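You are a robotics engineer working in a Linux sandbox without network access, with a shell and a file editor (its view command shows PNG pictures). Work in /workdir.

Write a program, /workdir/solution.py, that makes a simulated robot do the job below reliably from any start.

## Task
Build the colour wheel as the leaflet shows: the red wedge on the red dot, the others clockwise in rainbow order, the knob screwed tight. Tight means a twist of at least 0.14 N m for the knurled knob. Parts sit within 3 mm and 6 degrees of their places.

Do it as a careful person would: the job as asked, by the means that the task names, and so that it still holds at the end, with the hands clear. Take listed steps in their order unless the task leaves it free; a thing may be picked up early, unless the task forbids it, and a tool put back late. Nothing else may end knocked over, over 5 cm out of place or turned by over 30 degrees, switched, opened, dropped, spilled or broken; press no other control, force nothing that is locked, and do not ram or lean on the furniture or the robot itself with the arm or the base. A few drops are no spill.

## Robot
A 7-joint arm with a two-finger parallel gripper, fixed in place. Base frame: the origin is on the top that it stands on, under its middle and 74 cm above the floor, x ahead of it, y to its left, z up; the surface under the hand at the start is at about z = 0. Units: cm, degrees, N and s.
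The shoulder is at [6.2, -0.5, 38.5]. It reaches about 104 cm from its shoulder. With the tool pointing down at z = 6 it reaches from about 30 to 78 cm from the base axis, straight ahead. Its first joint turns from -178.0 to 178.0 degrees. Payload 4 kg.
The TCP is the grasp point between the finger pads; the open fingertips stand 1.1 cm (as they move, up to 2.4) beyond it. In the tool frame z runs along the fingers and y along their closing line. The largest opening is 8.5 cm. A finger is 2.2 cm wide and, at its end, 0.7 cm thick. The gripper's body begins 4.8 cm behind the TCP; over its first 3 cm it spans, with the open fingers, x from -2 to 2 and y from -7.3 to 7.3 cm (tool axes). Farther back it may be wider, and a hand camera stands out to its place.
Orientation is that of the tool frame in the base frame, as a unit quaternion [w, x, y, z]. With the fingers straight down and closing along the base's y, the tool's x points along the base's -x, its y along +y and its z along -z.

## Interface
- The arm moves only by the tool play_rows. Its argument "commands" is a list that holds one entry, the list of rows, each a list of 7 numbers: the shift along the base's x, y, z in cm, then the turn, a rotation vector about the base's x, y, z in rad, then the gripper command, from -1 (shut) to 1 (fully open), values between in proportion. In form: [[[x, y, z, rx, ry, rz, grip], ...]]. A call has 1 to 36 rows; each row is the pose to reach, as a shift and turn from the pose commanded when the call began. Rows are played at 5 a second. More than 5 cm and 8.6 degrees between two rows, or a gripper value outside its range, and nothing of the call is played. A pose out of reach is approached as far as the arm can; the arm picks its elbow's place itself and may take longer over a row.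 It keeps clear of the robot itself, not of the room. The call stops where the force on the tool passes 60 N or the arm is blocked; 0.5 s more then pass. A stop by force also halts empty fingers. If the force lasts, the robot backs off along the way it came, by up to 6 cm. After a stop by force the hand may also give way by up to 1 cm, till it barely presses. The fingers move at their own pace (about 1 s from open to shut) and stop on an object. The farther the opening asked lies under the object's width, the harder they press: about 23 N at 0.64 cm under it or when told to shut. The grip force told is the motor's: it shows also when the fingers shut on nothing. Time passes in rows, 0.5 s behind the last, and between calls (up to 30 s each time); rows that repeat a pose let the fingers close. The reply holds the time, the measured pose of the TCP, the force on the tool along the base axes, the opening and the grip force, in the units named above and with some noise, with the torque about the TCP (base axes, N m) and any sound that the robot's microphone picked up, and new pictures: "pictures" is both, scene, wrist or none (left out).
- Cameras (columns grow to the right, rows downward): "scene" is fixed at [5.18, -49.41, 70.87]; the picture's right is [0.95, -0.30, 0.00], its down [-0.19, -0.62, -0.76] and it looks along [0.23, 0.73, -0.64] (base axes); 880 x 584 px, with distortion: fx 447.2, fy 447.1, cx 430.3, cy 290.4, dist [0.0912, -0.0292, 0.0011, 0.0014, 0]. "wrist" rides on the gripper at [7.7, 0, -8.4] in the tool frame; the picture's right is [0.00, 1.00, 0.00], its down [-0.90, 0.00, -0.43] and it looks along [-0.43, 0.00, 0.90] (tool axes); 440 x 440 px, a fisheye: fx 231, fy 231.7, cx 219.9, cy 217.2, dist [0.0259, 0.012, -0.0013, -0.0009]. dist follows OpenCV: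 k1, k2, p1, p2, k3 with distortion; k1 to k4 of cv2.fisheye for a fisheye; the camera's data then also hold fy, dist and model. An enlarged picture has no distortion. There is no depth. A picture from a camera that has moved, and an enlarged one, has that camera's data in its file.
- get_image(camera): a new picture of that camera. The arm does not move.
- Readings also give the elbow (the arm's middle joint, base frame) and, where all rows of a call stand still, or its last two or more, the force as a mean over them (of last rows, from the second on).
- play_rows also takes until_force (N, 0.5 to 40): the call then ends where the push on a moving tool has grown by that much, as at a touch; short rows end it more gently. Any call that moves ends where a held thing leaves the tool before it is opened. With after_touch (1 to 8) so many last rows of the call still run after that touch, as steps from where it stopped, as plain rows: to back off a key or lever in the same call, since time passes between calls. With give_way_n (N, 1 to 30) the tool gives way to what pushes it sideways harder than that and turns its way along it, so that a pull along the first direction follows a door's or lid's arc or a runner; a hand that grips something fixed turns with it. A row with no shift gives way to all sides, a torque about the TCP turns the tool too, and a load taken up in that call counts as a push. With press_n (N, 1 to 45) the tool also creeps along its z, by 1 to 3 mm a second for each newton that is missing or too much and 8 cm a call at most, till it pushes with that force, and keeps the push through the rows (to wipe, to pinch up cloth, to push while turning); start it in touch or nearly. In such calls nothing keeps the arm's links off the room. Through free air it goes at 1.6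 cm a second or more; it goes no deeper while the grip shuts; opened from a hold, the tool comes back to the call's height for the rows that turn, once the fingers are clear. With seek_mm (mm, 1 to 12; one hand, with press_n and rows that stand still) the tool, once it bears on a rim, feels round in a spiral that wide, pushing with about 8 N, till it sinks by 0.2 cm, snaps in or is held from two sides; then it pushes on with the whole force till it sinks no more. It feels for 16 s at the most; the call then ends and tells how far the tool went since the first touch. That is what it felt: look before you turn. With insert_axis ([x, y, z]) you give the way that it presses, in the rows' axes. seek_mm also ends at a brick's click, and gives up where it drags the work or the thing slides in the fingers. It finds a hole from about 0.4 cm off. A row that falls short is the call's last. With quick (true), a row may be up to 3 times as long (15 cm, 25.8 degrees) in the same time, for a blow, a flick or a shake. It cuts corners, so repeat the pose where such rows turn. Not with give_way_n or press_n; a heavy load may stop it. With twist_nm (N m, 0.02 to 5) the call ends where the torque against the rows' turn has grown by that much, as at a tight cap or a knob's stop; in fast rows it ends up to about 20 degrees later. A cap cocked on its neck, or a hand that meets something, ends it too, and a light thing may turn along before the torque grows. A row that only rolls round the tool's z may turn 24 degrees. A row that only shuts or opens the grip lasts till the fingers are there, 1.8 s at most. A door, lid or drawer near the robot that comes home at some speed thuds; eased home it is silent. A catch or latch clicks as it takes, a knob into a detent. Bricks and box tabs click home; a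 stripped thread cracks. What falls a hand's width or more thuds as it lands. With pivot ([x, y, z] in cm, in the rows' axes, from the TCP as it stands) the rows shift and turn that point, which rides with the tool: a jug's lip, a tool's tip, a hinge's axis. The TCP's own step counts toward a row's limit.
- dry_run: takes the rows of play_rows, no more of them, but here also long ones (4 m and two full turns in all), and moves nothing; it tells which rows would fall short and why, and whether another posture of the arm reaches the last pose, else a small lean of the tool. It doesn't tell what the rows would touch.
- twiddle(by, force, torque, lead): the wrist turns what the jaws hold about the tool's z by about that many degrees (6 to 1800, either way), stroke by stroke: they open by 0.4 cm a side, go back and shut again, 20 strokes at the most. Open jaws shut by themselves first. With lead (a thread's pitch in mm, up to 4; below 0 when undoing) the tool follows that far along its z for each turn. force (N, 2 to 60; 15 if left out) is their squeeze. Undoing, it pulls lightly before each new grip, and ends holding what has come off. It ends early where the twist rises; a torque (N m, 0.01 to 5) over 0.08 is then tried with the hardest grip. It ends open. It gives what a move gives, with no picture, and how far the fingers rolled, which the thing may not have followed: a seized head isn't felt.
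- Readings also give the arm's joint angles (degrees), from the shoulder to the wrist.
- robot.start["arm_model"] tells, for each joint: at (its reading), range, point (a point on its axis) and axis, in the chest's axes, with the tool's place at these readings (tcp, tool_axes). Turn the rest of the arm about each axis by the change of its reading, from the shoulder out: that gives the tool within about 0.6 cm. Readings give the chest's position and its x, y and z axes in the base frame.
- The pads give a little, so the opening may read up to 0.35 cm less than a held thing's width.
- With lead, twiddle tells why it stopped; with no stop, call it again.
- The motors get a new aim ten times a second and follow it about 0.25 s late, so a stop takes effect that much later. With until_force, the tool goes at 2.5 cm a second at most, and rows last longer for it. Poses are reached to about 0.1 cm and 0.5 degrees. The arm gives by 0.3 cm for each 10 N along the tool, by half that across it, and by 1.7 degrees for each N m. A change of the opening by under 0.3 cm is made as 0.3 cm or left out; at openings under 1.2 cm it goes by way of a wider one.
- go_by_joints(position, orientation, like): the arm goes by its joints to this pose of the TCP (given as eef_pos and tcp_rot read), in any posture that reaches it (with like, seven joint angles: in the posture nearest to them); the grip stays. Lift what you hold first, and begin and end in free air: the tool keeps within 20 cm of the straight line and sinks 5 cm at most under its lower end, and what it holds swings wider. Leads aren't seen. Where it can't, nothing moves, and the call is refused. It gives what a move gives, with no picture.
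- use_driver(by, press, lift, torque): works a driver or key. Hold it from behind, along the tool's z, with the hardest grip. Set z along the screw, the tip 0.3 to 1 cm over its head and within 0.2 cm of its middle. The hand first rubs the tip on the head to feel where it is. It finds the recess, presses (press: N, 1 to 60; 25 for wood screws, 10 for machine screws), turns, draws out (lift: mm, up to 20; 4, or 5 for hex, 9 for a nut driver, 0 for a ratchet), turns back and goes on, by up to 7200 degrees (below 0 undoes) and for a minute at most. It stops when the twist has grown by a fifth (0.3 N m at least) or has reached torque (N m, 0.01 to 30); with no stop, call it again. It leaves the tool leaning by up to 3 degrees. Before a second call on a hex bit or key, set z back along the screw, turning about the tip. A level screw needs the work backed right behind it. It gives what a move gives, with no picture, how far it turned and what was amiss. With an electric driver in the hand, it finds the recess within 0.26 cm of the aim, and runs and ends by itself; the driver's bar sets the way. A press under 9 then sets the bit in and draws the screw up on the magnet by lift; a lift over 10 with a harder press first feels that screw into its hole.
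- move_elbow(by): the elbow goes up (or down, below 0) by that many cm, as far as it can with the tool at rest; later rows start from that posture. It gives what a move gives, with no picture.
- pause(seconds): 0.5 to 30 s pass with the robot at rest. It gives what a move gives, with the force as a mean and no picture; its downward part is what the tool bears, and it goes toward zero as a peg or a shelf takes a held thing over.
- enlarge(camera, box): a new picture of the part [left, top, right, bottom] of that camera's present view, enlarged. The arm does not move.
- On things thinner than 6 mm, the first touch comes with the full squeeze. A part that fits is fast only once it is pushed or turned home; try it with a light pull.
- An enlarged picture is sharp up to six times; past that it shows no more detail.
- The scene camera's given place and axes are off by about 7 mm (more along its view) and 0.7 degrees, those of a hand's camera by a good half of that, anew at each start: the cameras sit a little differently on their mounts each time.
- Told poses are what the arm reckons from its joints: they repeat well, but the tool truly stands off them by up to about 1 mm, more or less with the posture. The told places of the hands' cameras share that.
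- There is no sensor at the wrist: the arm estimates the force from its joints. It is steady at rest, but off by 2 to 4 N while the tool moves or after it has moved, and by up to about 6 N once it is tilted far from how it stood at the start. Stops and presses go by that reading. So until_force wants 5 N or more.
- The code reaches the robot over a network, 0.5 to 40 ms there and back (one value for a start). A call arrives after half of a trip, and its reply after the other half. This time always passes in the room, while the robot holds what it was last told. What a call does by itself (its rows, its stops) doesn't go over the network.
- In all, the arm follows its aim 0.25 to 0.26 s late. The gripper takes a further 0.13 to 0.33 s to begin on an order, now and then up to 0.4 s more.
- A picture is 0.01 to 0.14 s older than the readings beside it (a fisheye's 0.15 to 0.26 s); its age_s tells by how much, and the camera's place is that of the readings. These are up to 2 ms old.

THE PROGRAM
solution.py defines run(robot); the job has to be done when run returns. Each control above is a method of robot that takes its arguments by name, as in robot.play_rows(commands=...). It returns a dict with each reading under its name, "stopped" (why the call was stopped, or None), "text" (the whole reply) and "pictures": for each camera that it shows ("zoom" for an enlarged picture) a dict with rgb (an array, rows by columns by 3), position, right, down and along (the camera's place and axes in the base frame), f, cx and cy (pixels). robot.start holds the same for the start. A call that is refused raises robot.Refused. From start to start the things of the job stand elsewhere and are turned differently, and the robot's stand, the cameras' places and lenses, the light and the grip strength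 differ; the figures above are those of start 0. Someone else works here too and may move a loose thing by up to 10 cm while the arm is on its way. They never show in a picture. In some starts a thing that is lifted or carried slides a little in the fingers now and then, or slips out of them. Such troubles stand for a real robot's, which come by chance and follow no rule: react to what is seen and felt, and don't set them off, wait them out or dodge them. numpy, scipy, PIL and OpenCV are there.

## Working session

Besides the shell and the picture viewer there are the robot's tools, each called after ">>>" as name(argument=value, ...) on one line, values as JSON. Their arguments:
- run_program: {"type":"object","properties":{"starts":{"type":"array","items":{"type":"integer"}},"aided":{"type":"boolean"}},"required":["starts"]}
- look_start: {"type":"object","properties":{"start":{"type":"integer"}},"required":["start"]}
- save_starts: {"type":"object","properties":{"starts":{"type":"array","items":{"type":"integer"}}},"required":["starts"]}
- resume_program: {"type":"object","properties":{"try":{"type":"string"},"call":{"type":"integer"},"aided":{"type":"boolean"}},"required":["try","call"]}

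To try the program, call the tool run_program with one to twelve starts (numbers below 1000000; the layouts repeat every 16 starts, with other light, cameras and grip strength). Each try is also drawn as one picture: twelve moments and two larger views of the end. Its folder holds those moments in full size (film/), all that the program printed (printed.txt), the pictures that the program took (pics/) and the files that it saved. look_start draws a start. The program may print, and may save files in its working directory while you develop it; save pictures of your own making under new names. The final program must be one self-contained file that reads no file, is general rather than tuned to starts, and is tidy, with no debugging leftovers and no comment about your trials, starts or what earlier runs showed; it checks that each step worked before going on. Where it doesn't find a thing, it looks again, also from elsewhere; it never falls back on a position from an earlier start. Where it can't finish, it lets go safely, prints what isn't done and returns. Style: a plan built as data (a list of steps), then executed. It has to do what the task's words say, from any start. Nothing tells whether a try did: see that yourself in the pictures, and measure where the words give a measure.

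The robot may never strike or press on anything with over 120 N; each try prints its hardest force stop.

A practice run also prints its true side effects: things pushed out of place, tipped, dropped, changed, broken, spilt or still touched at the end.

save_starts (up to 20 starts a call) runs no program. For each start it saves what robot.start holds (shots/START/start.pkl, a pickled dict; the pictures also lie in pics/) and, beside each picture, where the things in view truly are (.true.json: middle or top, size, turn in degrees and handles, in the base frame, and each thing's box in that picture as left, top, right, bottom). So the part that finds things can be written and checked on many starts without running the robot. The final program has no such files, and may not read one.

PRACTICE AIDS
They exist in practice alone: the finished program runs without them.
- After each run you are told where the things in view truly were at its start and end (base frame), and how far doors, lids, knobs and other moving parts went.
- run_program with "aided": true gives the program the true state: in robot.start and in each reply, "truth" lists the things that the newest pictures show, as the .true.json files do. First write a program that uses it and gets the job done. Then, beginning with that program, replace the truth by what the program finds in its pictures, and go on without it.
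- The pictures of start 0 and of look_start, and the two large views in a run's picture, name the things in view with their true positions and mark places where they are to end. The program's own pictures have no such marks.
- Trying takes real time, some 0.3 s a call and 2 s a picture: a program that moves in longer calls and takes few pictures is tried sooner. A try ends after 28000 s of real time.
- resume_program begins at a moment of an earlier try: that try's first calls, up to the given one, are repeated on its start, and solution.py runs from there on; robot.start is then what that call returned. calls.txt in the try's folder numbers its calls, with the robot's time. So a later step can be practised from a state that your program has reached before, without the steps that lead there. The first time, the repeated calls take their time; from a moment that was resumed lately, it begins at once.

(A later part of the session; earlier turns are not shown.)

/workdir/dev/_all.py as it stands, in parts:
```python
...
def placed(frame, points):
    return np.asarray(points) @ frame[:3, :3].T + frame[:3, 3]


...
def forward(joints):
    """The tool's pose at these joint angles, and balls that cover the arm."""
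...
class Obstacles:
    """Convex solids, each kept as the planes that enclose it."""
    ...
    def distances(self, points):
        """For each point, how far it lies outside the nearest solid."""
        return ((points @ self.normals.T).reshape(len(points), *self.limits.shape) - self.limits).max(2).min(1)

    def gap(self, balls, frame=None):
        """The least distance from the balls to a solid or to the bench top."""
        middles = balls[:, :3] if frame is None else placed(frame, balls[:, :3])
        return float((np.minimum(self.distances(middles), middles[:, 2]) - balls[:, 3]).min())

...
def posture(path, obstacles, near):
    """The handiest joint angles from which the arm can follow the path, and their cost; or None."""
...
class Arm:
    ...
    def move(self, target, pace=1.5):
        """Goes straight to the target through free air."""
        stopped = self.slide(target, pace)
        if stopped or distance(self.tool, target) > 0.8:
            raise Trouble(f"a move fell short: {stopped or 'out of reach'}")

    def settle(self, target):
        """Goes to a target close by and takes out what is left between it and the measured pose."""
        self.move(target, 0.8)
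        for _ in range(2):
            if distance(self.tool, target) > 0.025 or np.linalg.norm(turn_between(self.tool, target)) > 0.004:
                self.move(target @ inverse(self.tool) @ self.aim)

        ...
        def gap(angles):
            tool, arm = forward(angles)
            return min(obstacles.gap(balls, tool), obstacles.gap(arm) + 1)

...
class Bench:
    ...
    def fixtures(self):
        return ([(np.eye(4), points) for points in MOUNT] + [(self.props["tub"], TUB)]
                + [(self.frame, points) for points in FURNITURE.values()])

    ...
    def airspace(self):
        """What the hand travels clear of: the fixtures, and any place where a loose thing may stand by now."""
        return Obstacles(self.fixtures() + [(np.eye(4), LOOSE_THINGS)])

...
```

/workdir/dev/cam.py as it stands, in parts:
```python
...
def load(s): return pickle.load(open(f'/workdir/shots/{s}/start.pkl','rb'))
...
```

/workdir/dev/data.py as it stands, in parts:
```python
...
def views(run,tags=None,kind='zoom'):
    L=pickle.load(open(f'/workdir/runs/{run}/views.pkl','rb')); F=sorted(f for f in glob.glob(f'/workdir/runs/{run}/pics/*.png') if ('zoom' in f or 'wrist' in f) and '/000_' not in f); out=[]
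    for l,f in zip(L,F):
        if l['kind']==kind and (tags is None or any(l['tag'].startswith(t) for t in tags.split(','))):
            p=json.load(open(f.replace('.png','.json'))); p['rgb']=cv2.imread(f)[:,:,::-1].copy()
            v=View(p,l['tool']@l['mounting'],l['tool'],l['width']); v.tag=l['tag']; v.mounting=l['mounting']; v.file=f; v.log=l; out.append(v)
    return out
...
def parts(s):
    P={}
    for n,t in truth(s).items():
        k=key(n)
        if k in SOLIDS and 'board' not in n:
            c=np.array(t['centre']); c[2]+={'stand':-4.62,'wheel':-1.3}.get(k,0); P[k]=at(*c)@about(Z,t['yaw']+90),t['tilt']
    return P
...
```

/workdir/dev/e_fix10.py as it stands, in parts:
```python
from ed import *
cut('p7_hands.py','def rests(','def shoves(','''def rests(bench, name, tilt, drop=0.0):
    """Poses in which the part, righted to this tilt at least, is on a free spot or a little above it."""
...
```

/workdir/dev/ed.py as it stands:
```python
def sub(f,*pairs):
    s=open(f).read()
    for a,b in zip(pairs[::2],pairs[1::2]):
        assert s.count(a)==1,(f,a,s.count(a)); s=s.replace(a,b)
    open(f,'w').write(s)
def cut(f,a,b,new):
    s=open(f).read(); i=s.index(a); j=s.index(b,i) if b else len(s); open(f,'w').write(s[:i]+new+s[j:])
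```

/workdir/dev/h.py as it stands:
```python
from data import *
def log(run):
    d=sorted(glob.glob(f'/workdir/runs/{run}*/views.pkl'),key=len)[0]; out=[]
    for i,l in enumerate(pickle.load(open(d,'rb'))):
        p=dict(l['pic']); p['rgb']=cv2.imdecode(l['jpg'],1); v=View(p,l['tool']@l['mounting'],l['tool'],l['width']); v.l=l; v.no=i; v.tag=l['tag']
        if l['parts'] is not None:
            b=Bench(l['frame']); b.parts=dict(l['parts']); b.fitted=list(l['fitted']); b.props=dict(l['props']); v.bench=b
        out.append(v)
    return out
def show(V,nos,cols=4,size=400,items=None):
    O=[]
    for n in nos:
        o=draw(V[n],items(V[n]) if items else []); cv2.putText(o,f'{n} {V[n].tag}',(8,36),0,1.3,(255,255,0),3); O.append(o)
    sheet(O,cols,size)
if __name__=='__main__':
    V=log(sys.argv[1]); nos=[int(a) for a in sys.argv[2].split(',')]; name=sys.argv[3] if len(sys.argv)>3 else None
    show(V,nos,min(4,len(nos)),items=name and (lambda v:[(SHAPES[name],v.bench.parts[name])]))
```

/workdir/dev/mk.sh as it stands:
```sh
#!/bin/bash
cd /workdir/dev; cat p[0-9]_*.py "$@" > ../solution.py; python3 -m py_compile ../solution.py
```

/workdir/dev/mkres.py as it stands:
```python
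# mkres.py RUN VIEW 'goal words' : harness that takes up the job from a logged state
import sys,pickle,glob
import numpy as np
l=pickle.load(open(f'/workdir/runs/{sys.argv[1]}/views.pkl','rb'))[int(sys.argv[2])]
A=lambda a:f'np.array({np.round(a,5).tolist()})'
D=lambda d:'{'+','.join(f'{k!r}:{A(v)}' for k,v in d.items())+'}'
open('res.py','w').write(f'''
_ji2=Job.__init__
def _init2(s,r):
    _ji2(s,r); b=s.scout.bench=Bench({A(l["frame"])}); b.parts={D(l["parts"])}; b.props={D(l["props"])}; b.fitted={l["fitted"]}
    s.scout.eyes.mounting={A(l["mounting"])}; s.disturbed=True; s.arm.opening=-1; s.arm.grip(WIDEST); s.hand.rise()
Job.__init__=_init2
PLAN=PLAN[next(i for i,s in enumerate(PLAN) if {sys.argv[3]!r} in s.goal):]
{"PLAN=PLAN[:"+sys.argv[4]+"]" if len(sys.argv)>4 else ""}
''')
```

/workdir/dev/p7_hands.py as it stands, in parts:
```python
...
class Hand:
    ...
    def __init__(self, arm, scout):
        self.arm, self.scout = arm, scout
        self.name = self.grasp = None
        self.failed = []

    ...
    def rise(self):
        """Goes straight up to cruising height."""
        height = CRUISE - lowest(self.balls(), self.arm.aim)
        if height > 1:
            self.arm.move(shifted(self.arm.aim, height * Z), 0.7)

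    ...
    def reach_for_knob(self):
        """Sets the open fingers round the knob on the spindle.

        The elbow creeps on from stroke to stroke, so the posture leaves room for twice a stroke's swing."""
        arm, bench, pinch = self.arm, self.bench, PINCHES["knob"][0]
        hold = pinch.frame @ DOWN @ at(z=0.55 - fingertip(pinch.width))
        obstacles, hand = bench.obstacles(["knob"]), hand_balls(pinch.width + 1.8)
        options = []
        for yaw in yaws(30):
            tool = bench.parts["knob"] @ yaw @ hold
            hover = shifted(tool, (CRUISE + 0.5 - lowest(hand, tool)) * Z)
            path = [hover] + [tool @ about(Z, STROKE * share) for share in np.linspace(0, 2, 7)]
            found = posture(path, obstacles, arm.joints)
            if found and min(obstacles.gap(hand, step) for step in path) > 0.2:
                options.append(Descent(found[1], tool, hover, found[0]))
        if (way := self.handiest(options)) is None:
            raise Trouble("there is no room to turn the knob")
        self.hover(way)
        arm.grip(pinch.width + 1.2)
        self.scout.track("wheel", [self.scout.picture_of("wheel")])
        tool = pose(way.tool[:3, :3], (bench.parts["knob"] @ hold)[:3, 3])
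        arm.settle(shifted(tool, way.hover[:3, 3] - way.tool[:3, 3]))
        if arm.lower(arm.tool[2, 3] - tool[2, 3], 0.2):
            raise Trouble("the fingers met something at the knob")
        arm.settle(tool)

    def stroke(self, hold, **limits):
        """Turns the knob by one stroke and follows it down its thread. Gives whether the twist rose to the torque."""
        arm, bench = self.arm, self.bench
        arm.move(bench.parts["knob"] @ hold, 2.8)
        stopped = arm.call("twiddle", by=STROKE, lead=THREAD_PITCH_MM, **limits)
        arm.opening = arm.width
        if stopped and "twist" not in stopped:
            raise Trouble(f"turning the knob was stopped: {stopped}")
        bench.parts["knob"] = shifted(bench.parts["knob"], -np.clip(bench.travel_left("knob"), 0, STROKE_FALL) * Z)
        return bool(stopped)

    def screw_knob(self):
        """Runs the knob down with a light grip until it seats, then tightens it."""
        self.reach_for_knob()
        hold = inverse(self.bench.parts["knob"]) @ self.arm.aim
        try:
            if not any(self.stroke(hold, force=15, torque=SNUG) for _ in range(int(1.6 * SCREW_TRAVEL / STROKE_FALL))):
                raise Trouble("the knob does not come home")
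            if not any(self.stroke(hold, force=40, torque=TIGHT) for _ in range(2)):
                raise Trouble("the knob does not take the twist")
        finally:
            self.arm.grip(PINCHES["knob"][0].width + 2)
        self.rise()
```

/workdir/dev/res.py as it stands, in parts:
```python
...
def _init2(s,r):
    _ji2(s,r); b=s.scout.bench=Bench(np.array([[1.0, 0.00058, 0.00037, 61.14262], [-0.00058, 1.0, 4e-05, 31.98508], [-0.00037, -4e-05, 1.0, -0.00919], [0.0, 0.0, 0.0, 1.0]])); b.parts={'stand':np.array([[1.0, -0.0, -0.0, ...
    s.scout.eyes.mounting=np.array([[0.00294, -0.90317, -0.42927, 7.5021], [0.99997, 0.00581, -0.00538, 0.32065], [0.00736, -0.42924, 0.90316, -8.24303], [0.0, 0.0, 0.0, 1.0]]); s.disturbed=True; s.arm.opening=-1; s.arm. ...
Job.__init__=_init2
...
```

```bash
cd /workdir/runs; for s in 3009 3019 3025 3015; do echo "== $s"; grep -v -e '=search' -e 'track #' -e 'regard_held #' 034_start$s/trace.txt | grep -B7 -A22 'recover #' | cut -c1-170 | grep -e choose -e 'pick' -e shut -e '!!' -e 'examine' -e 'left the' -e '=track'| grep -v -e 'examine.*wheel' -e 'examine.*stand' | head -22; done; grep -h GAP 034*/trace.txt | head; grep -h 'choose_grasp bush' 034*/trace.txt | cut -c1-150
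```

```text
== 3009
   320  =choose_grasp orange goals1 z6.9 c0.0+0.7 w4.3 o6.1 pitch0 roll0 tilt0 q[ 33.  48.   0.  84.  -0.  49. -67.] 
   320  pick #146 orange
   328   =track [52.   29.76  2.25] t0.4 y55.8  
   339   shut w 4.29 p [52.02 29.75  4.52] z [-0.01  0.   -1.  ] aim [52.02 29.77  4.52]
   341   #157 play_rows {} -> stopped in row 6: the held thing left the tool; the commanded pose is now the measured one | p [51.99 29.74  8.1 ] F [-0.2, -1.3, -1.3] w 1.
   342   !! the part slipped from the fingers
   352   =track [37.25 35.69  5.48] t0.4 y89.0  
   363  examine #168 orange [52.1  30.59  2.49]
   380  =choose_grasp orange goals1 z6.9 c0.0+0.7 w4.3 o6.1 pitch0 roll0 tilt0 q[ 34.  48.   0.  82.  -0.  49. -87.] 
   380  pick #172 orange
   387   =track [52.14 30.58  2.25] t0.4 y36.5  
   399   shut w 0.0 p [52.14 30.56  4.48] z [-0.01 -0.   -1.  ] aim [52.12 30.56  4.51]
   405   !! the fingers closed badly at the orange
   413   =track [37.32 35.73  5.52] t0.2 y89.4  
   423  examine #193 orange [56.44 27.17  2.2 ]
   440  =choose_grasp orange goals1 z6.9 c0.0+1.0 w4.3 o6.1 pitch0 roll0 tilt0 q[ 28.  50.   0.  77.  -0.  52. -84.] 
   440  pick #197 orange
   448   =track [56.46 27.13  2.25] t0.4 y34.7  
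   459   shut w 4.29 p [56.47 27.2   4.49] z [-0. -0. -1.] aim [56.48 27.2   4.49]
   463  =pick w4.29 
   465  =track [37.36 35.75  5.53] t0.2 y89.5  
== 3019
   153  =choose_grasp wheel goals12 z5.5 c0.0+0.9 w2.1 o3.9 pitch0 roll0 tilt0 q[64. 69.  0. 34.  0. 77. -0.] 
   153  pick #63 wheel
   159   =track [36.47 62.93  1.2 ] t0.1 y-176.3  
   172   shut w 0.0 p [36.44 62.85  5.11] z [-0.  0. -1.] aim [36.42 62.88  5.08]
   177   !! the fingers closed badly at the wheel
   187   =track [21.38 44.34 -0.  ] t0.1 y0.0  
   215  =choose_grasp wheel goals12 z5.5 c0.7+1.2 w2.1 o3.9 pitch7 roll0 tilt7 q[69. 70.  0. 33. -4. 71. 29.] 
   215  pick #88 wheel
   221   =track [30.19 69.62  1.21] t0.1 y-172.1  
   233   shut w 2.0 p [30.28 69.29  5.1 ] z [-0.01  0.12 -0.99] aim [30.24 69.31  5.09]
   237  =pick w2.0 
== 3025
   232  examine #97 red [68.57 36.39  2.2 ]
   241  =choose_grasp red goals1 z7.0 c0.7+0.6 w4.3 o6.1 pitch7 roll0 tilt7 q[ 31.  67.   0.  40.   3.  67. -25.] 
   241  pick #101 red
   248   =track [68.7  36.45  2.29] t0.5 y98.0  
   262   !! the fingers met something at the red
   270   =track [37.18 35.84  5.58] t0.0 y120.4  
   279  examine #120 red [67.87 33.69  2.03]
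   302  =choose_grasp red goals1 z7.0 c1.0+0.5 w5.33 o7.1 pitch0 roll0 tilt0 q[29. 70.  0. 33. -0. 77. 39.] 
   302  pick #124 red
   308   =track [67.85 33.62  2.28] t0.4 y93.3  
   320   shut w 5.32 p [67.32 33.98  4.35] z [-0.01  0.   -1.  ] aim [67.29 33.97  4.34]
   324  =pick w5.32 
   653  =choose_grasp purple goals1 z7.0 c0.0+0.7 w4.3 o6.1 pitch0 roll0 tilt0 q[ 30.  58.   0.  59.  -0.  62. -27.] 
   653  pick #314 purple
   660   =track [61.19 32.01  2.28] t0.6 y93.1  
   672   shut w 4.29 p [61.21 32.01  4.5 ] z [-0.01 -0.01 -1.  ] aim [61.21 32.01  4.52]
   674   #325 play_rows {} -> stopped in row 7: the held thing left the tool; the commanded pose is now the measured one | p [61.19 32.08  8.98] F [0.1, 0.3, 0.3] w 2.24 
   676   !! the part slipped from the fingers
   686   =track [37.14 35.85  5.58] t0.3 y120.9  
   699  examine #338 purple [61.06 32.09  2.2 ]
   708  =choose_grasp purple goals1 z7.0 c0.0+0.4 w4.3 o6.1 pitch0 roll0 tilt0 q[ 30.  58.   0.  59.  -0.  62. -31.] 
   708  pick #342 purple
== 3015
    96  =choose_grasp bush goals12 z4.3 c0.0+0.7 w2.0 o3.8 pitch0 roll0 tilt0 q[ 84.  69.   0.  35.  -0.  76. -87.] 
    96  pick #33 bush
   103   =track [13.86 69.46  1.51] t0.1 y-3.3  
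   116   shut w 1.94 p [13.89 69.45  3.3 ] z [ 0.  0. -1.] aim [13.86 69.46  3.36]
   120  =pick w1.94 
   123  #45 go_by_joints {} -> the held thing left the tool; the commanded pose is now the measured one | p [32.8  46.95 14.82] F [-1.9, 2.2, -0.5] w 0.0 q [ 60.  47.   0
   132   =track [33.08 45.39  0.09] t0.0 y0.0  
   138  examine #55 bush [32.5  48.08  2.58]
   147  =choose_grasp bush goals12 z4.4 c0.0+0.4 w2.0 o3.8 pitch0 roll0 tilt0 q[61. 48.  0. 83.  0. 49. 24.] 
   147  pick #59 bush
   153   =track [32.62 48.19  2.98] t0.4 y-4.1  
   163   shut w 2.01 p [32.63 48.2   4.81] z [ 0. -0. -1.] aim [32.62 48.2   4.82]
   166  =pick w2.01 
   168  =track [33.11 45.46  0.14] t0.0 y-0.0  
   874  GAP #401 play_rows -0.4 [ 39.  55. -36.  88.  39.  50.  90.]
   884  GAP #403 play_rows -0.2 [ 39.  55. -36.  88.  40.  49.  89.]
   895  GAP #405 play_rows -0.7 [ 38.  56. -37.  88.  40.  50.  90.]
   906  GAP #407 play_rows -0.7 [ 38.  56. -37.  88.  40.  50.  89.]
   917  GAP #409 play_rows -0.9 [ 38.  56. -38.  88.  41.  50.  90.]
   928  GAP #411 play_rows -0.8 [ 38.  56. -38.  88.  41.  51.  89.]
   939  GAP #413 play_rows -0.9 [ 38.  56. -38.  88.  41.  50.  88.]
   950  GAP #415 play_rows -1.0 [ 38.  56. -38.  88.  41.  51.  89.]
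   961  GAP #417 play_rows -1.0 [ 38.  56. -38.  88.  42.  50.  89.]
   972  GAP #419 play_rows -1.1 [ 38.  56. -38.  88.  42.  51.  89.]
    82  =choose_grasp bush goals12 z4.3 c1.4+0.2 w2.0 o3.8 pitch14 roll0 tilt14 q[ 36.  68.   0.  40.   5.  59. -22.] 
    85  =choose_grasp bush goals12 z4.3 c6.5+9.0 w2.0 o3.8 pitch45 roll0 tilt45 q[ 47.  73. -60.  89.  27.  83. 123.] (5s)
    70  =choose_grasp bush goals12 z4.3 c3.1+8.6 w2.0 o3.8 pitch28 roll0 tilt28 q[-60.  54. -60. 127.  44.  63. 132.] (10s)
    84  =choose_grasp bush goals12 z4.3 c6.5+3.9 w2.0 o3.8 pitch45 roll0 tilt45 q[-54.  51. -15. 109.   5.  66. -14.] (8s)
    85  =choose_grasp bush goals12 z4.3 c8.0+1.5 w2.0 o3.8 pitch70 roll0 tilt20 q[ 26.  71.   0.  35. -21.  76. -66.] 
    96  =choose_grasp bush goals12 z4.3 c0.0+0.7 w2.0 o3.8 pitch0 roll0 tilt0 q[ 84.  69.   0.  35.  -0.  76. -87.] 
   147  =choose_grasp bush goals12 z4.4 c0.0+0.4 w2.0 o3.8 pitch0 roll0 tilt0 q[61. 48.  0. 83.  0. 49. 24.] 
    88  =choose_grasp bush goals12 z4.3 c2.1+0.4 w2.0 o3.8 pitch21 roll0 tilt21 q[81. 63.  0. 54. -3. 42.  8.] 
    96  =choose_grasp bush goals12 z4.3 c2.1+0.4 w2.0 o3.8 pitch21 roll0 tilt21 q[ 86.  65.   0.  48.  13.  49. -34.] 
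    92  =choose_grasp bush goals12 z4.3 c6.5+8.4 w2.0 o3.8 pitch45 roll0 tilt45 q[ 51.  73. -60.  86.  28.  85. 125.] (6s)
    92  =choose_grasp bush goals12 z4.3 c3.1+8.6 w2.0 o3.8 pitch28 roll0 tilt28 q[-63.  54. -60. 127.  43.  63. 131.] (9s)
    86  =choose_grasp bush goals12 z4.3 c4.7+6.9 w2.0 o3.8 pitch36 roll0 tilt36 q[-69.  52. -45. 122.  27.  59. -41.] (7s)
    86  =choose_grasp bush goals12 z4.3 c6.5+8.9 w2.0 o3.8 pitch45 roll0 tilt45 q[ 54.  74. -60.  84.  29.  87. 126.] (4s)
```

```bash
cd /workdir/runs; grep -c GAP 034*/trace.txt | grep -v ':0'; for f in $(grep -l GAP 034*/trace.txt); do echo $f; grep -e GAP -e 'STEP screw' -e twiddle $f | cut -c1-220 | sed -n '1,3p;$p'; grep GAP $f | sort -k5 -n | head -2; done; echo; grep -h -e GAP -e blocked 027_start1012/trace.txt | cut -c1-230 | head; grep -h GAP 028*/trace.txt | sort -k5 -n | head -3
```

```text
034_start3015/trace.txt:24
034_start3015/trace.txt
   806  STEP screw the knob tight #380
   826  #392 twiddle {'by': 90, 'lead': 1.25, 'force': 15, 'torque': 0.12} ->  | p [33.09 45.46 12.06] F [-1.9, 0.1, -0.8] w 4.75 q [64. 49.  8. 89. -9. 42. 38.]  {'fingers rolled': 90.0}
   870  #400 twiddle {'by': 90, 'lead': 1.25, 'force': 15, 'torque': 0.12} ->  | p [33.1  45.41 11.92] F [-1.9, 1.0, -0.7] w 4.75 q [ 51.  50. -13.  89.  15.  43.  18.]  {'fingers rolled': 90.0}
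  1108   GAP #443 play_rows -0.0 [ 38.  53. -37.  88.  38.  52.  78.]
  1072  GAP #437 play_rows -1.5 [ 37.  57. -39.  88.  42.  51.  88.]
  1090  GAP #439 play_rows -1.4 [ 37.  57. -39.  88.  42.  50.  88.]

   422   #196 play_rows {'until_force': 7} -> stopped in row 9: the arm was blocked (upper arm on something outside); the commanded pose is now the measured one | p [ 44.24 -17.23   6.14] F [-1.8, 0.2, -1.0] w 6.13 q [-45.  51. -2
   485   #225 play_rows {'until_force': 7} -> stopped in row 6: the arm was blocked (upper arm on something outside); the commanded pose is now the measured one | p [ 44.34 -17.48   6.96] F [-0.7, -1.7, -1.6] w 6.13 q [ -48.   51.
   546   #248 play_rows {'until_force': 7} -> stopped in row 6: the arm was blocked (upper arm on something outside); the commanded pose is now the measured one | p [ 44.4  -17.67   6.93] F [-1.9, -1.7, -0.9] w 6.13 q [ -48.   51.
   608   #271 play_rows {'until_force': 7} -> stopped in row 10: the arm was blocked (upper arm on something outside); the commanded pose is now the measured one | p [ 44.   -17.68   5.98] F [-2.6, -0.9, -3.5] w 6.13 q [-45.  51. 
  1372  GAP #573 twiddle -2.0 [-27.  50.  42. 106. -47.  44. -84.]
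  1361  GAP #571 twiddle -1.9 [-27.  50.  42. 106. -47.  44. -84.]
  1383  GAP #575 twiddle -1.9 [-27.  50.  42. 106. -48.  44. -83.]
```

```bash
cd /workdir/runs; grep -h -e blocked 027_start1012/trace.txt | sed 's/.* q //' ; grep -e GAP -e twiddle 034_start3015/trace.txt | sed -e 's/{.by.*| p//' | cut -c1-130; cd ../dev; python - <<'E'
from h import *
import re
V=log('027_start1012'); b=V[-1].bench
for l in open('/workdir/runs/027_start1012/trace.txt'):
    if 'blocked' in l and ' q ' in l:
        q=np.array(re.findall(r'-?\d+',l.split(' q ')[1].split(']')[0]),float); B=forward(q)[1]
        O=Obstacles(b.fixtures()); print(q,O.gap(B),(O.distances(B[:,:3])-B[:,3]).round(1), placed(inverse(b.frame),B[np.argmin(O.distances(B[:,:3])-B[:,3]),:3]))
V=log('034_start3015'); b=V[-1].bench; q=np.array([37,57,-39,88,42,51,88.]); B=forward(q)[1];O=Obstacles(b.fixtures()); print(O.gap(B),(O.distances(B[:,:3])-B[:,3]).round(1), placed(inverse(b.frame),B[np.argmin(O.distances(B[:,:3])-B[:,3]),:3]))
E
```

```text
[-45.  51. -26. 126. -61. -19.  78.]  {}
[ -48.   51.  -30.  128.  -58.  -23. -103.]  {}
[ -48.   51.  -30.  128.  -58.  -22. -104.]  {}
[-45.  51. -25. 126. -60. -18.  78.]  {}
   826  #392 twiddle  [33.09 45.46 12.06] F [-1.9, 0.1, -0.8] w 4.75 q [64. 49.  8. 89. -9. 42. 38.]  {'fingers rolled': 90.0}
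   870  #400 twiddle  [33.1  45.41 11.92] F [-1.9, 1.0, -0.7] w 4.75 q [ 51.  50. -13.  89.  15.  43.  18.]  {'fingers rolled': 90
   874  GAP #401 play_rows -0.4 [ 39.  55. -36.  88.  39.  50.  90.]
   884  GAP #403 play_rows -0.2 [ 39.  55. -36.  88.  40.  49.  89.]
   895  GAP #405 play_rows -0.7 [ 38.  56. -37.  88.  40.  50.  90.]
   906  GAP #407 play_rows -0.7 [ 38.  56. -37.  88.  40.  50.  89.]
   914  #408 twiddle  [33.08 45.44 11.83] F [-1.9, 0.8, 0.1] w 4.75 q [ 50.  50. -15.  89.  17.  43.  17.]  {'fingers rolled': 90.
   917  GAP #409 play_rows -0.9 [ 38.  56. -38.  88.  41.  50.  90.]
   928  GAP #411 play_rows -0.8 [ 38.  56. -38.  88.  41.  51.  89.]
   939  GAP #413 play_rows -0.9 [ 38.  56. -38.  88.  41.  50.  88.]
   950  GAP #415 play_rows -1.0 [ 38.  56. -38.  88.  41.  51.  89.]
   958  #416 twiddle  [33.05 45.38 11.68] F [1.1, 0.2, 0.1] w 4.71 q [ 50.  50. -16.  89.  18.  43.  16.]  {'fingers rolled': 90.0
   961  GAP #417 play_rows -1.0 [ 38.  56. -38.  88.  42.  50.  89.]
   972  GAP #419 play_rows -1.1 [ 38.  56. -38.  88.  42.  51.  89.]
   982  GAP #421 play_rows -1.0 [ 38.  56. -38.  88.  42.  50.  88.]
   994  GAP #423 play_rows -1.1 [ 38.  56. -38.  88.  42.  50.  88.]
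  1002  #424 twiddle  [33.06 45.45 11.54] F [-0.6, 0.5, 0.0] w 4.71 q [ 49.  51. -16.  89.  18.  43.  16.]  {'fingers rolled': 90.
  1005  GAP #425 play_rows -1.2 [ 38.  56. -38.  88.  42.  50.  88.]
  1016  GAP #427 play_rows -1.1 [ 38.  56. -38.  88.  42.  50.  88.]
  1028  GAP #429 play_rows -1.3 [ 38.  57. -38.  88.  42.  50.  88.]
  1039  GAP #431 play_rows -1.3 [ 38.  57. -39.  88.  42.  50.  88.]
  1046  #432 twiddle  [33.09 45.45 11.43] F [-0.8, 0.5, 0.4] w 4.67 q [ 49.  51. -17.  89.  19.  43.  16.]  {'fingers rolled': 90.
  1050  GAP #433 play_rows -1.3 [ 37.  56. -38.  88.  42.  50.  88.]
  1061  GAP #435 play_rows -1.3 [ 38.  57. -38.  88.  42.  50.  88.]
  1072  GAP #437 play_rows -1.5 [ 37.  57. -39.  88.  42.  51.  88.]
  1087  #438 twiddle  [33.09 45.47 11.33] F [-1.2, 1.9, -0.9] w 4.6 q [ 49.  51. -18.  89.  20.  43.  18.]  {'fingers rolled': 63.
  1090  GAP #439 play_rows -1.4 [ 37.  57. -39.  88.  42.  50.  88.]
  1103  #440 twiddle  [33.02 45.44 11.32] F [-0.3, 0.6, -1.4] w 4.67 q [ 39.  56. -36.  88.  39.  49.  77.]  {'fingers rolled': 2.
  1103  GAP #440 twiddle -0.5 [ 39.  56. -36.  88.  39.  49.  77.]
  1105  GAP #441 play_rows -0.5 [ 39.  56. -36.  88.  39.  49.  77.]
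  1106  GAP #442 play_rows -0.0 [ 38.  53. -37.  88.  38.  52.  78.]
  1108   GAP #443 play_rows -0.0 [ 38.  53. -37.  88.  38.  52.  78.]
[-45.  51. -26. 126. -61. -19.  78.] -4.363327049583546 [ 9.4  5.3  0.7 -4.4 -3.4 -2.9 -1.7  1.2  4.9  8.6 12.3 15.4] [14.58  4.86 64.95]
[ -48.   51.  -30.  128.  -58.  -23. -103.] -4.301240926975062 [ 9.4  5.4  0.8 -4.3 -3.2 -2.6 -1.6  1.   4.6  8.2 11.8 14.9] [16.29  4.8  64.95]
[ -48.   51.  -30.  128.  -58.  -22. -104.] -4.301240926975062 [ 9.4  5.4  0.8 -4.3 -3.2 -2.6 -1.6  1.   4.6  8.2 11.8 14.9] [16.29  4.8  64.95]
[-45.  51. -25. 126. -60. -18.  78.] -4.363327049583546 [ 9.4  5.3  0.7 -4.4 -3.4 -2.9 -1.7  1.3  5.   8.7 12.4 15.6] [14.58  4.86 64.95]
-1.6135474869396447 [10.4  6.9  2.9 -1.6 -0.5  0.1  0.5  2.3  4.1  5.9  7.7  9.5] [-2.48  2.11 61.39]
```

```bash
cd /workdir/dev; python - <<'E'
from ed import sub,cut
sub('p7_hands.py',
'        self.name = self.grasp = None\n','        self.name = self.grasp = self.knob_hold = None\n',
'''        arm.settle(tool)

    def stroke(self, hold, **limits):
        """Turns the knob by one stroke and follows it down its thread. Gives whether the twist rose to the torque."""
        arm, bench = self.arm, self.bench
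        arm.move(bench.parts["knob"] @ hold, 2.8)
''','''        arm.settle(tool)
        self.knob_hold = inverse(bench.parts["knob"]) @ arm.aim

    def stroke(self, **limits):
        """Turns the knob by one stroke and follows it down its thread. Gives whether the twist rose to the torque.

        If the elbow has crept too near the furniture, the arm first takes a fresh posture."""
        arm, bench = self.arm, self.bench
        arm.move(bench.parts["knob"] @ self.knob_hold, 2.8)
        if bench.airspace().gap(forward(arm.joints)[1]) < 0:
            self.rise()
            self.reach_for_knob()
''',
'''        hold = inverse(self.bench.parts["knob"]) @ self.arm.aim
        try:
            if not any(self.stroke(hold, force=15,''','''        try:
            if not any(self.stroke(force=15,''',
'self.stroke(hold, force=40,','self.stroke(force=40,')
E
python - <<'E'
import pickle
L=pickle.load(open('/workdir/runs/034_start3015/views.pkl','rb'))
for i,l in enumerate(L):
    if 780<l['t']<830: print(i,l['t'],l['tag'],l['fitted'])
E
sed -n 376,384p ../runs/034_start3015/calls.txt
```

```text
82 786.4 regard_held ['stand', 'bush', 'wheel', 'red', 'orange', 'yellow', 'green', 'teal', 'blue', 'purple']
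83 786.4  ['stand', 'bush', 'wheel', 'red', 'orange', 'yellow', 'green', 'teal', 'blue', 'purple']
84 805.6  ['stand', 'bush', 'wheel', 'red', 'orange', 'yellow', 'green', 'teal', 'blue', 'purple']
85 808.6  ['stand', 'bush', 'wheel', 'red', 'orange', 'yellow', 'green', 'teal', 'blue', 'purple', 'knob']
376 800.5 s play_rows
377 802.1 s play_rows
378 803.6 s play_rows
379 805.6 s play_rows
380 805.6 s enlarge
381 806.7 s go_by_joints
382 808.6 s play_rows
383 808.7 s enlarge
384 809.9 s play_rows
```

```bash
cd /workdir/dev; python mkres.py 034_start3015 85 'screw the knob'; sed -i 's/s.disturbed=True/s.disturbed=False/' res.py; ./mk.sh dbg.py res.py
```

```text
(no output)
```

>>> resume_program(try="034_start3015", call=380)

```text
start 3015: the program ran to its end; ended at 1204 s after 131 calls; force stops 0; side effects: none; picture: runs/035_start3015/film.png
truly, at the start (base frame, cm): spindle stand middle [33.1, 45.5, 4.6], turned -10.0 degrees; brass bush middle [13.8, 69.5, 1.3], turned 139.0 degrees; pocket wheel middle [35.9, 68.8, 2.5], turned -40.0 degrees; red wedge middle [36.5, 11.3, 2.2], turned -82.0 degrees; orange wedge middle [28.1, 29.8, 2.2], turned -32.0 degrees; yellow wedge middle [44.3, 9.0, 2.2], turned -23.0 degrees; green wedge middle [23.2, 18.8, 2.2], turned -95.0 degrees; teal wedge middle [39.3, 27.5, 2.2], turned -136.0 degrees; blue wedge middle [27.5, 11.3, 2.2], turned -99.0 degrees; purple wedge middle [32.0, 18.8, 2.2], turned -87.0 degrees; knurled knob middle [20.0, 62.7, 2.2], turned -146.0 degrees
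truly, at the end (base frame, cm): pocket wheel middle [33.1, 45.5, 6.8], turned -95.0 degrees; red wedge middle [38.2, 45.0, 6.9], turned -94.0 degrees; orange wedge middle [35.9, 41.1, 6.9], turned -146.0 degrees; yellow wedge middle [31.6, 40.6, 6.9], turned 162.0 degrees; green wedge middle [28.3, 43.5, 6.9], turned 112.0 degrees; teal wedge middle [28.6, 48.0, 6.9], turned 60.0 degrees; blue wedge middle [32.3, 50.6, 6.9], turned 9.0 degrees; purple wedge middle [36.6, 49.2, 6.9], turned -43.0 degrees; knurled knob middle [33.1, 45.4, 9.2], turned -147.0 degrees; wheel board middle [31.9, 68.8, 0.6], turned -90.0 degrees; colour wheel leaflet middle [58.5, 44.8, 13.3], turned -90.0 degrees; wedge board middle [32.0, 18.8, 0.6], turned -90.0 degrees; blue t-shirt middle [43.9, 93.6, 3.5], its own corners (two of the hem, then the upper outer ends) [[35.8, 94.1, 0.2], [43.4, 95.9, 0.1], [45.5, 83.7, 0.1], [37.8, 100.9, 0.3]], the middle of its top edge [53.1, 88.3, 0.2], 17% lying open
The colour wheel is built and its knob is tight.
```

```bash
cd /workdir/runs; grep -e GAP -e twiddle -e '=track' -e '!!' -e STEP -e '=seen' 035_start3015/trace.txt | sed -e 's/{.by.*} ->//' | cut -c1-200
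```

```text
   807  STEP screw the knob tight #2
   810  =track [33.08 45.48  5.65] t0.4 y-1.1  
   839  #16 twiddle   | p [33.07 45.42 11.92] F [0.5, -0.6, -1.2] w 4.75 q [57. 49. -3. 89.  3. 42. 28.]  {'fingers rolled': 90.0}
   864  GAP #21 play_rows -0.1 [ 39.  55. -35.  88.  38.  50.  91.]
   870  =track [33.06 45.48  5.64] t0.5 y-1.1  
   921  #40 twiddle   | p [33.09 45.43 11.88] F [-1.3, 1.7, -0.8] w 4.75 q [ 52.  50. -12.  89.  13.  42.  20.]  {'fingers rolled': 90.0}
   936  GAP #43 play_rows -0.6 [ 38.  56. -37.  88.  40.  50.  90.]
   937  GAP #44 play_rows -0.2 [ 38.  54. -38.  88.  39.  52.  90.]
   941  =track [33.09 45.48  5.65] t0.5 y-1.1  
   969  #57 twiddle   | p [33.09 45.39 11.78] F [-1.0, 0.9, 0.3] w 4.71 q [57. 49. -2. 89.  2. 42. 28.]  {'fingers rolled': 90.0}
   994  GAP #62 play_rows -0.2 [ 39.  55. -35.  88.  38.  50.  91.]
   999  =track [33.05 45.48  5.65] t0.5 y-1.1  
  1050  #80 twiddle   | p [33.08 45.47 11.5 ] F [-1.7, 0.5, 0.0] w 4.71 q [ 52.  50. -12.  89.  14.  42.  19.]  {'fingers rolled': 90.0}
  1053  GAP #81 play_rows -0.2 [ 39.  55. -35.  89.  39.  48.  90.]
  1060  =track [33.06 45.49  5.64] t0.5 y-1.1  
  1088  #96 twiddle   | p [33.16 45.42 11.54] F [-0.6, 0.7, -1.3] w 4.67 q [58. 49. -2. 89.  2. 42. 28.]  {'fingers rolled': 90.0}
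  1114  GAP #101 play_rows -0.2 [ 39.  55. -34.  88.  38.  49.  91.]
  1120  =track [33.04 45.45  5.64] t0.5 y-1.1  
  1167  #118 twiddle  the twist at the wrist rose to the torque asked for | p [33.07 45.39 11.36] F [-2.3, 1.6, -1.9] w 4.71 q [55. 50. -7. 89.  7. 42. 31.]  {'fingers rolled': 63.0}
  1183  #120 twiddle  the twist at the wrist rose to the torque asked for | p [33.09 45.4  11.34] F [0.9, 0.6, 0.5] w 4.71 q [ 44.  53. -26.  88.  29.  45.  85.]  {'fingers rolled': 2.0}
  1194   =track [33.01 45.45  5.6 ] t0.4 y-4.9  
  1194  =seen_in_seat True  
  1194  STEP check the wedges again #127
  1204   =track [33.03 45.49  5.62] t0.2 y-4.9  
  1204  =seen_in_seat True  
  1204  =seen_in_seat True  
  1204  =seen_in_seat True  
  1204  =seen_in_seat True  
  1204  =seen_in_seat True  
  1204  =seen_in_seat True  
  1204  =seen_in_seat True  
```

```bash
cd /workdir/dev; ./mk.sh; mkdir -p old/v30; cp p[0-9]_*.py old/v30/; awk 'length>120' ../solution.py | wc -l; grep -n -i -e 'open(' -e pickle -e 'truth' -e 'start [0-9]' -e debug -e trial ../solution.py; python -m pyflakes ../solution.py 2>&1 | head; diff final_v29.py ../solution.py
```

```text
0
python3.13: No module named pyflakes
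568a569,573
> def room_at(point, things):
>     """How far the things are from the fingers at this point and from the hand above it."""
>     return things.distances(point + [Z, 7 * Z]).min()
> 
> 
630c635
<             room = things.distances(point + [Z, 7 * Z]).min() - radius
---
>             room = room_at(point, things) - radius
1324c1329,1330
<     "bush": [Pinch(at(), 2.0, ALL_ROUND, (0,), (0.6, 0.2, -0.2)), Pinch(about(X, 90), 2.5, (0, 180), (0,), (0.5, 0))],
---
>     "bush": [Pinch(at(), 2.0, ALL_ROUND, (0,), (0.6, 0.4, 0.2, 0, -0.2)),
>              Pinch(about(X, 90), 2.5, (0, 180), (0,), (0.5, 0.25, 0))],
1342c1348,1349
< Grasp = namedtuple("Grasp", "cost part tool hold width opening")
---
> # The fingers should stop within the leeway of the width.
> Grasp = namedtuple("Grasp", "cost part tool hold width opening leeway", defaults=[0.35])
1388a1396,1400
> def safe_depths(pinch, pitch):
>     """The pinch's depths; on a round side, only those at which the pads reach past the line where they touch it."""
>     return [depth for depth in pinch.depths if pinch.yaws != ALL_ROUND or depth + np.cos(np.radians(pitch)) > 0.3]
> 
> 
1396c1408
<                 for (shallow, depth), spare in product(enumerate(pinch.depths), (1.8, 1.1)):
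---
>                 for (shallow, depth), spare in product(enumerate(safe_depths(pinch, pitch)), (1.8, 1.1)):
1403,1404c1415,1430
< def choose_grasp(bench, name, goals, near, failed):
<     """The best grasp that also lets the part be put at one of the goals, with its descent; or None.
---
> def loose_grasps(name, frame):
>     """Ways to fetch a small part from a tight spot, however it lies: the fingers close level round its outline."""
>     outline = placed(frame, SOLIDS[name][0])
>     for yaw, pitch in product(yaws(10), (0, 20, -20, 30, -30, 40, -40, 50, -50)):
>         across = (outline - outline.mean(0)) @ yaw[:3, 1]
>         if (width := np.ptp(across)) < 6:
>             middle = outline.mean(0) + (across.max() - width / 2) * yaw[:3, 1]
>             tool = at(*middle) @ yaw @ DOWN @ about(Y, pitch) @ at(z=0.6 - fingertip(width))
>             lift = max(0, outline[:, 2].min() + 0.25 - lowest(hand_balls(width), tool))
>             hold = inverse(frame) @ shifted(tool, lift * Z)
>             if lift < 1:
>                 yield Grasp(abs(pitch) / 10 + width, frame, hold, hold, width, width + 1.1, width - 1.6)
> 
> 
> def choose_grasp(bench, name, goals, near, failed, kind=grasps):
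>     """The best grasp of this kind that also lets the part be put at one of the goals, with its descent; or None.
1413c1439
<     options = [(awkward(grasp), grasp) for grasp in grasps(name, bench.parts[name]) if from_aloft(goals, grasp)]
---
>     options = [(awkward(grasp), grasp) for grasp in kind(name, bench.parts[name]) if from_aloft(goals, grasp)]
1448c1474
<     wanted = (bench.free_spot(name, middle) - middle) * [1, 1, 0]
---
>     wanted, things = (bench.free_spot(name, middle) - middle) * [1, 1, 0], Obstacles(bench.solids([name]))
1450c1476,1477
<         if min(others.distances(outline + 0.25 * Z + step * way).min() for step in np.linspace(1, SHOVE, 4)) > 0:
---
>         is_open = min(others.distances(outline + 0.25 * Z + step * way).min() for step in np.linspace(1, SHOVE, 4)) > 0
>         if is_open and room_at(middle + SHOVE * way, things) > min(room_at(middle, things), 7):
1476c1503
<         self.name = self.grasp = None
---
>         self.name = self.grasp = self.knob_hold = None
1528c1555
<         if arm.opening or abs(arm.width - grasp.width + 0.08) > 0.35:
---
>         if arm.opening or abs(arm.width - grasp.width + 0.08) > grasp.leeway:
1697a1725
>         self.knob_hold = inverse(bench.parts["knob"]) @ arm.aim
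1699,1700c1727,1730
<     def stroke(self, hold, **limits):
<         """Turns the knob by one stroke and follows it down its thread. Gives whether the twist rose to the torque."""
---
>     def stroke(self, **limits):
>         """Turns the knob by one stroke and follows it down its thread. Gives whether the twist rose to the torque.
> 
>         If the elbow has crept too near the furniture, the arm first takes a fresh posture."""
1702c1732,1735
<         arm.move(bench.parts["knob"] @ hold, 2.8)
---
>         arm.move(bench.parts["knob"] @ self.knob_hold, 2.8)
>         if bench.airspace().gap(forward(arm.joints)[1]) < 0:
>             self.rise()
>             self.reach_for_knob()
1713d1745
<         hold = inverse(self.bench.parts["knob"]) @ self.arm.aim
1715c1747
<             if not any(self.stroke(hold, force=15, torque=SNUG) for _ in range(int(1.6 * SCREW_TRAVEL / STROKE_FALL))):
---
>             if not any(self.stroke(force=15, torque=SNUG) for _ in range(int(1.6 * SCREW_TRAVEL / STROKE_FALL))):
1717c1749
<             if not any(self.stroke(hold, force=40, torque=TIGHT) for _ in range(2)):
---
>             if not any(self.stroke(force=40, torque=TIGHT) for _ in range(2)):
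1766c1798,1799
<             plans = (choose_grasp(bench, name, rests(bench, name, tilt), near, hand.failed) for tilt in REST_TILTS)
---
>             plans = (choose_grasp(bench, name, rests(bench, name, tilt), near, hand.failed, kind)
>                      for kind, tilt in product((grasps, loose_grasps), REST_TILTS))
```

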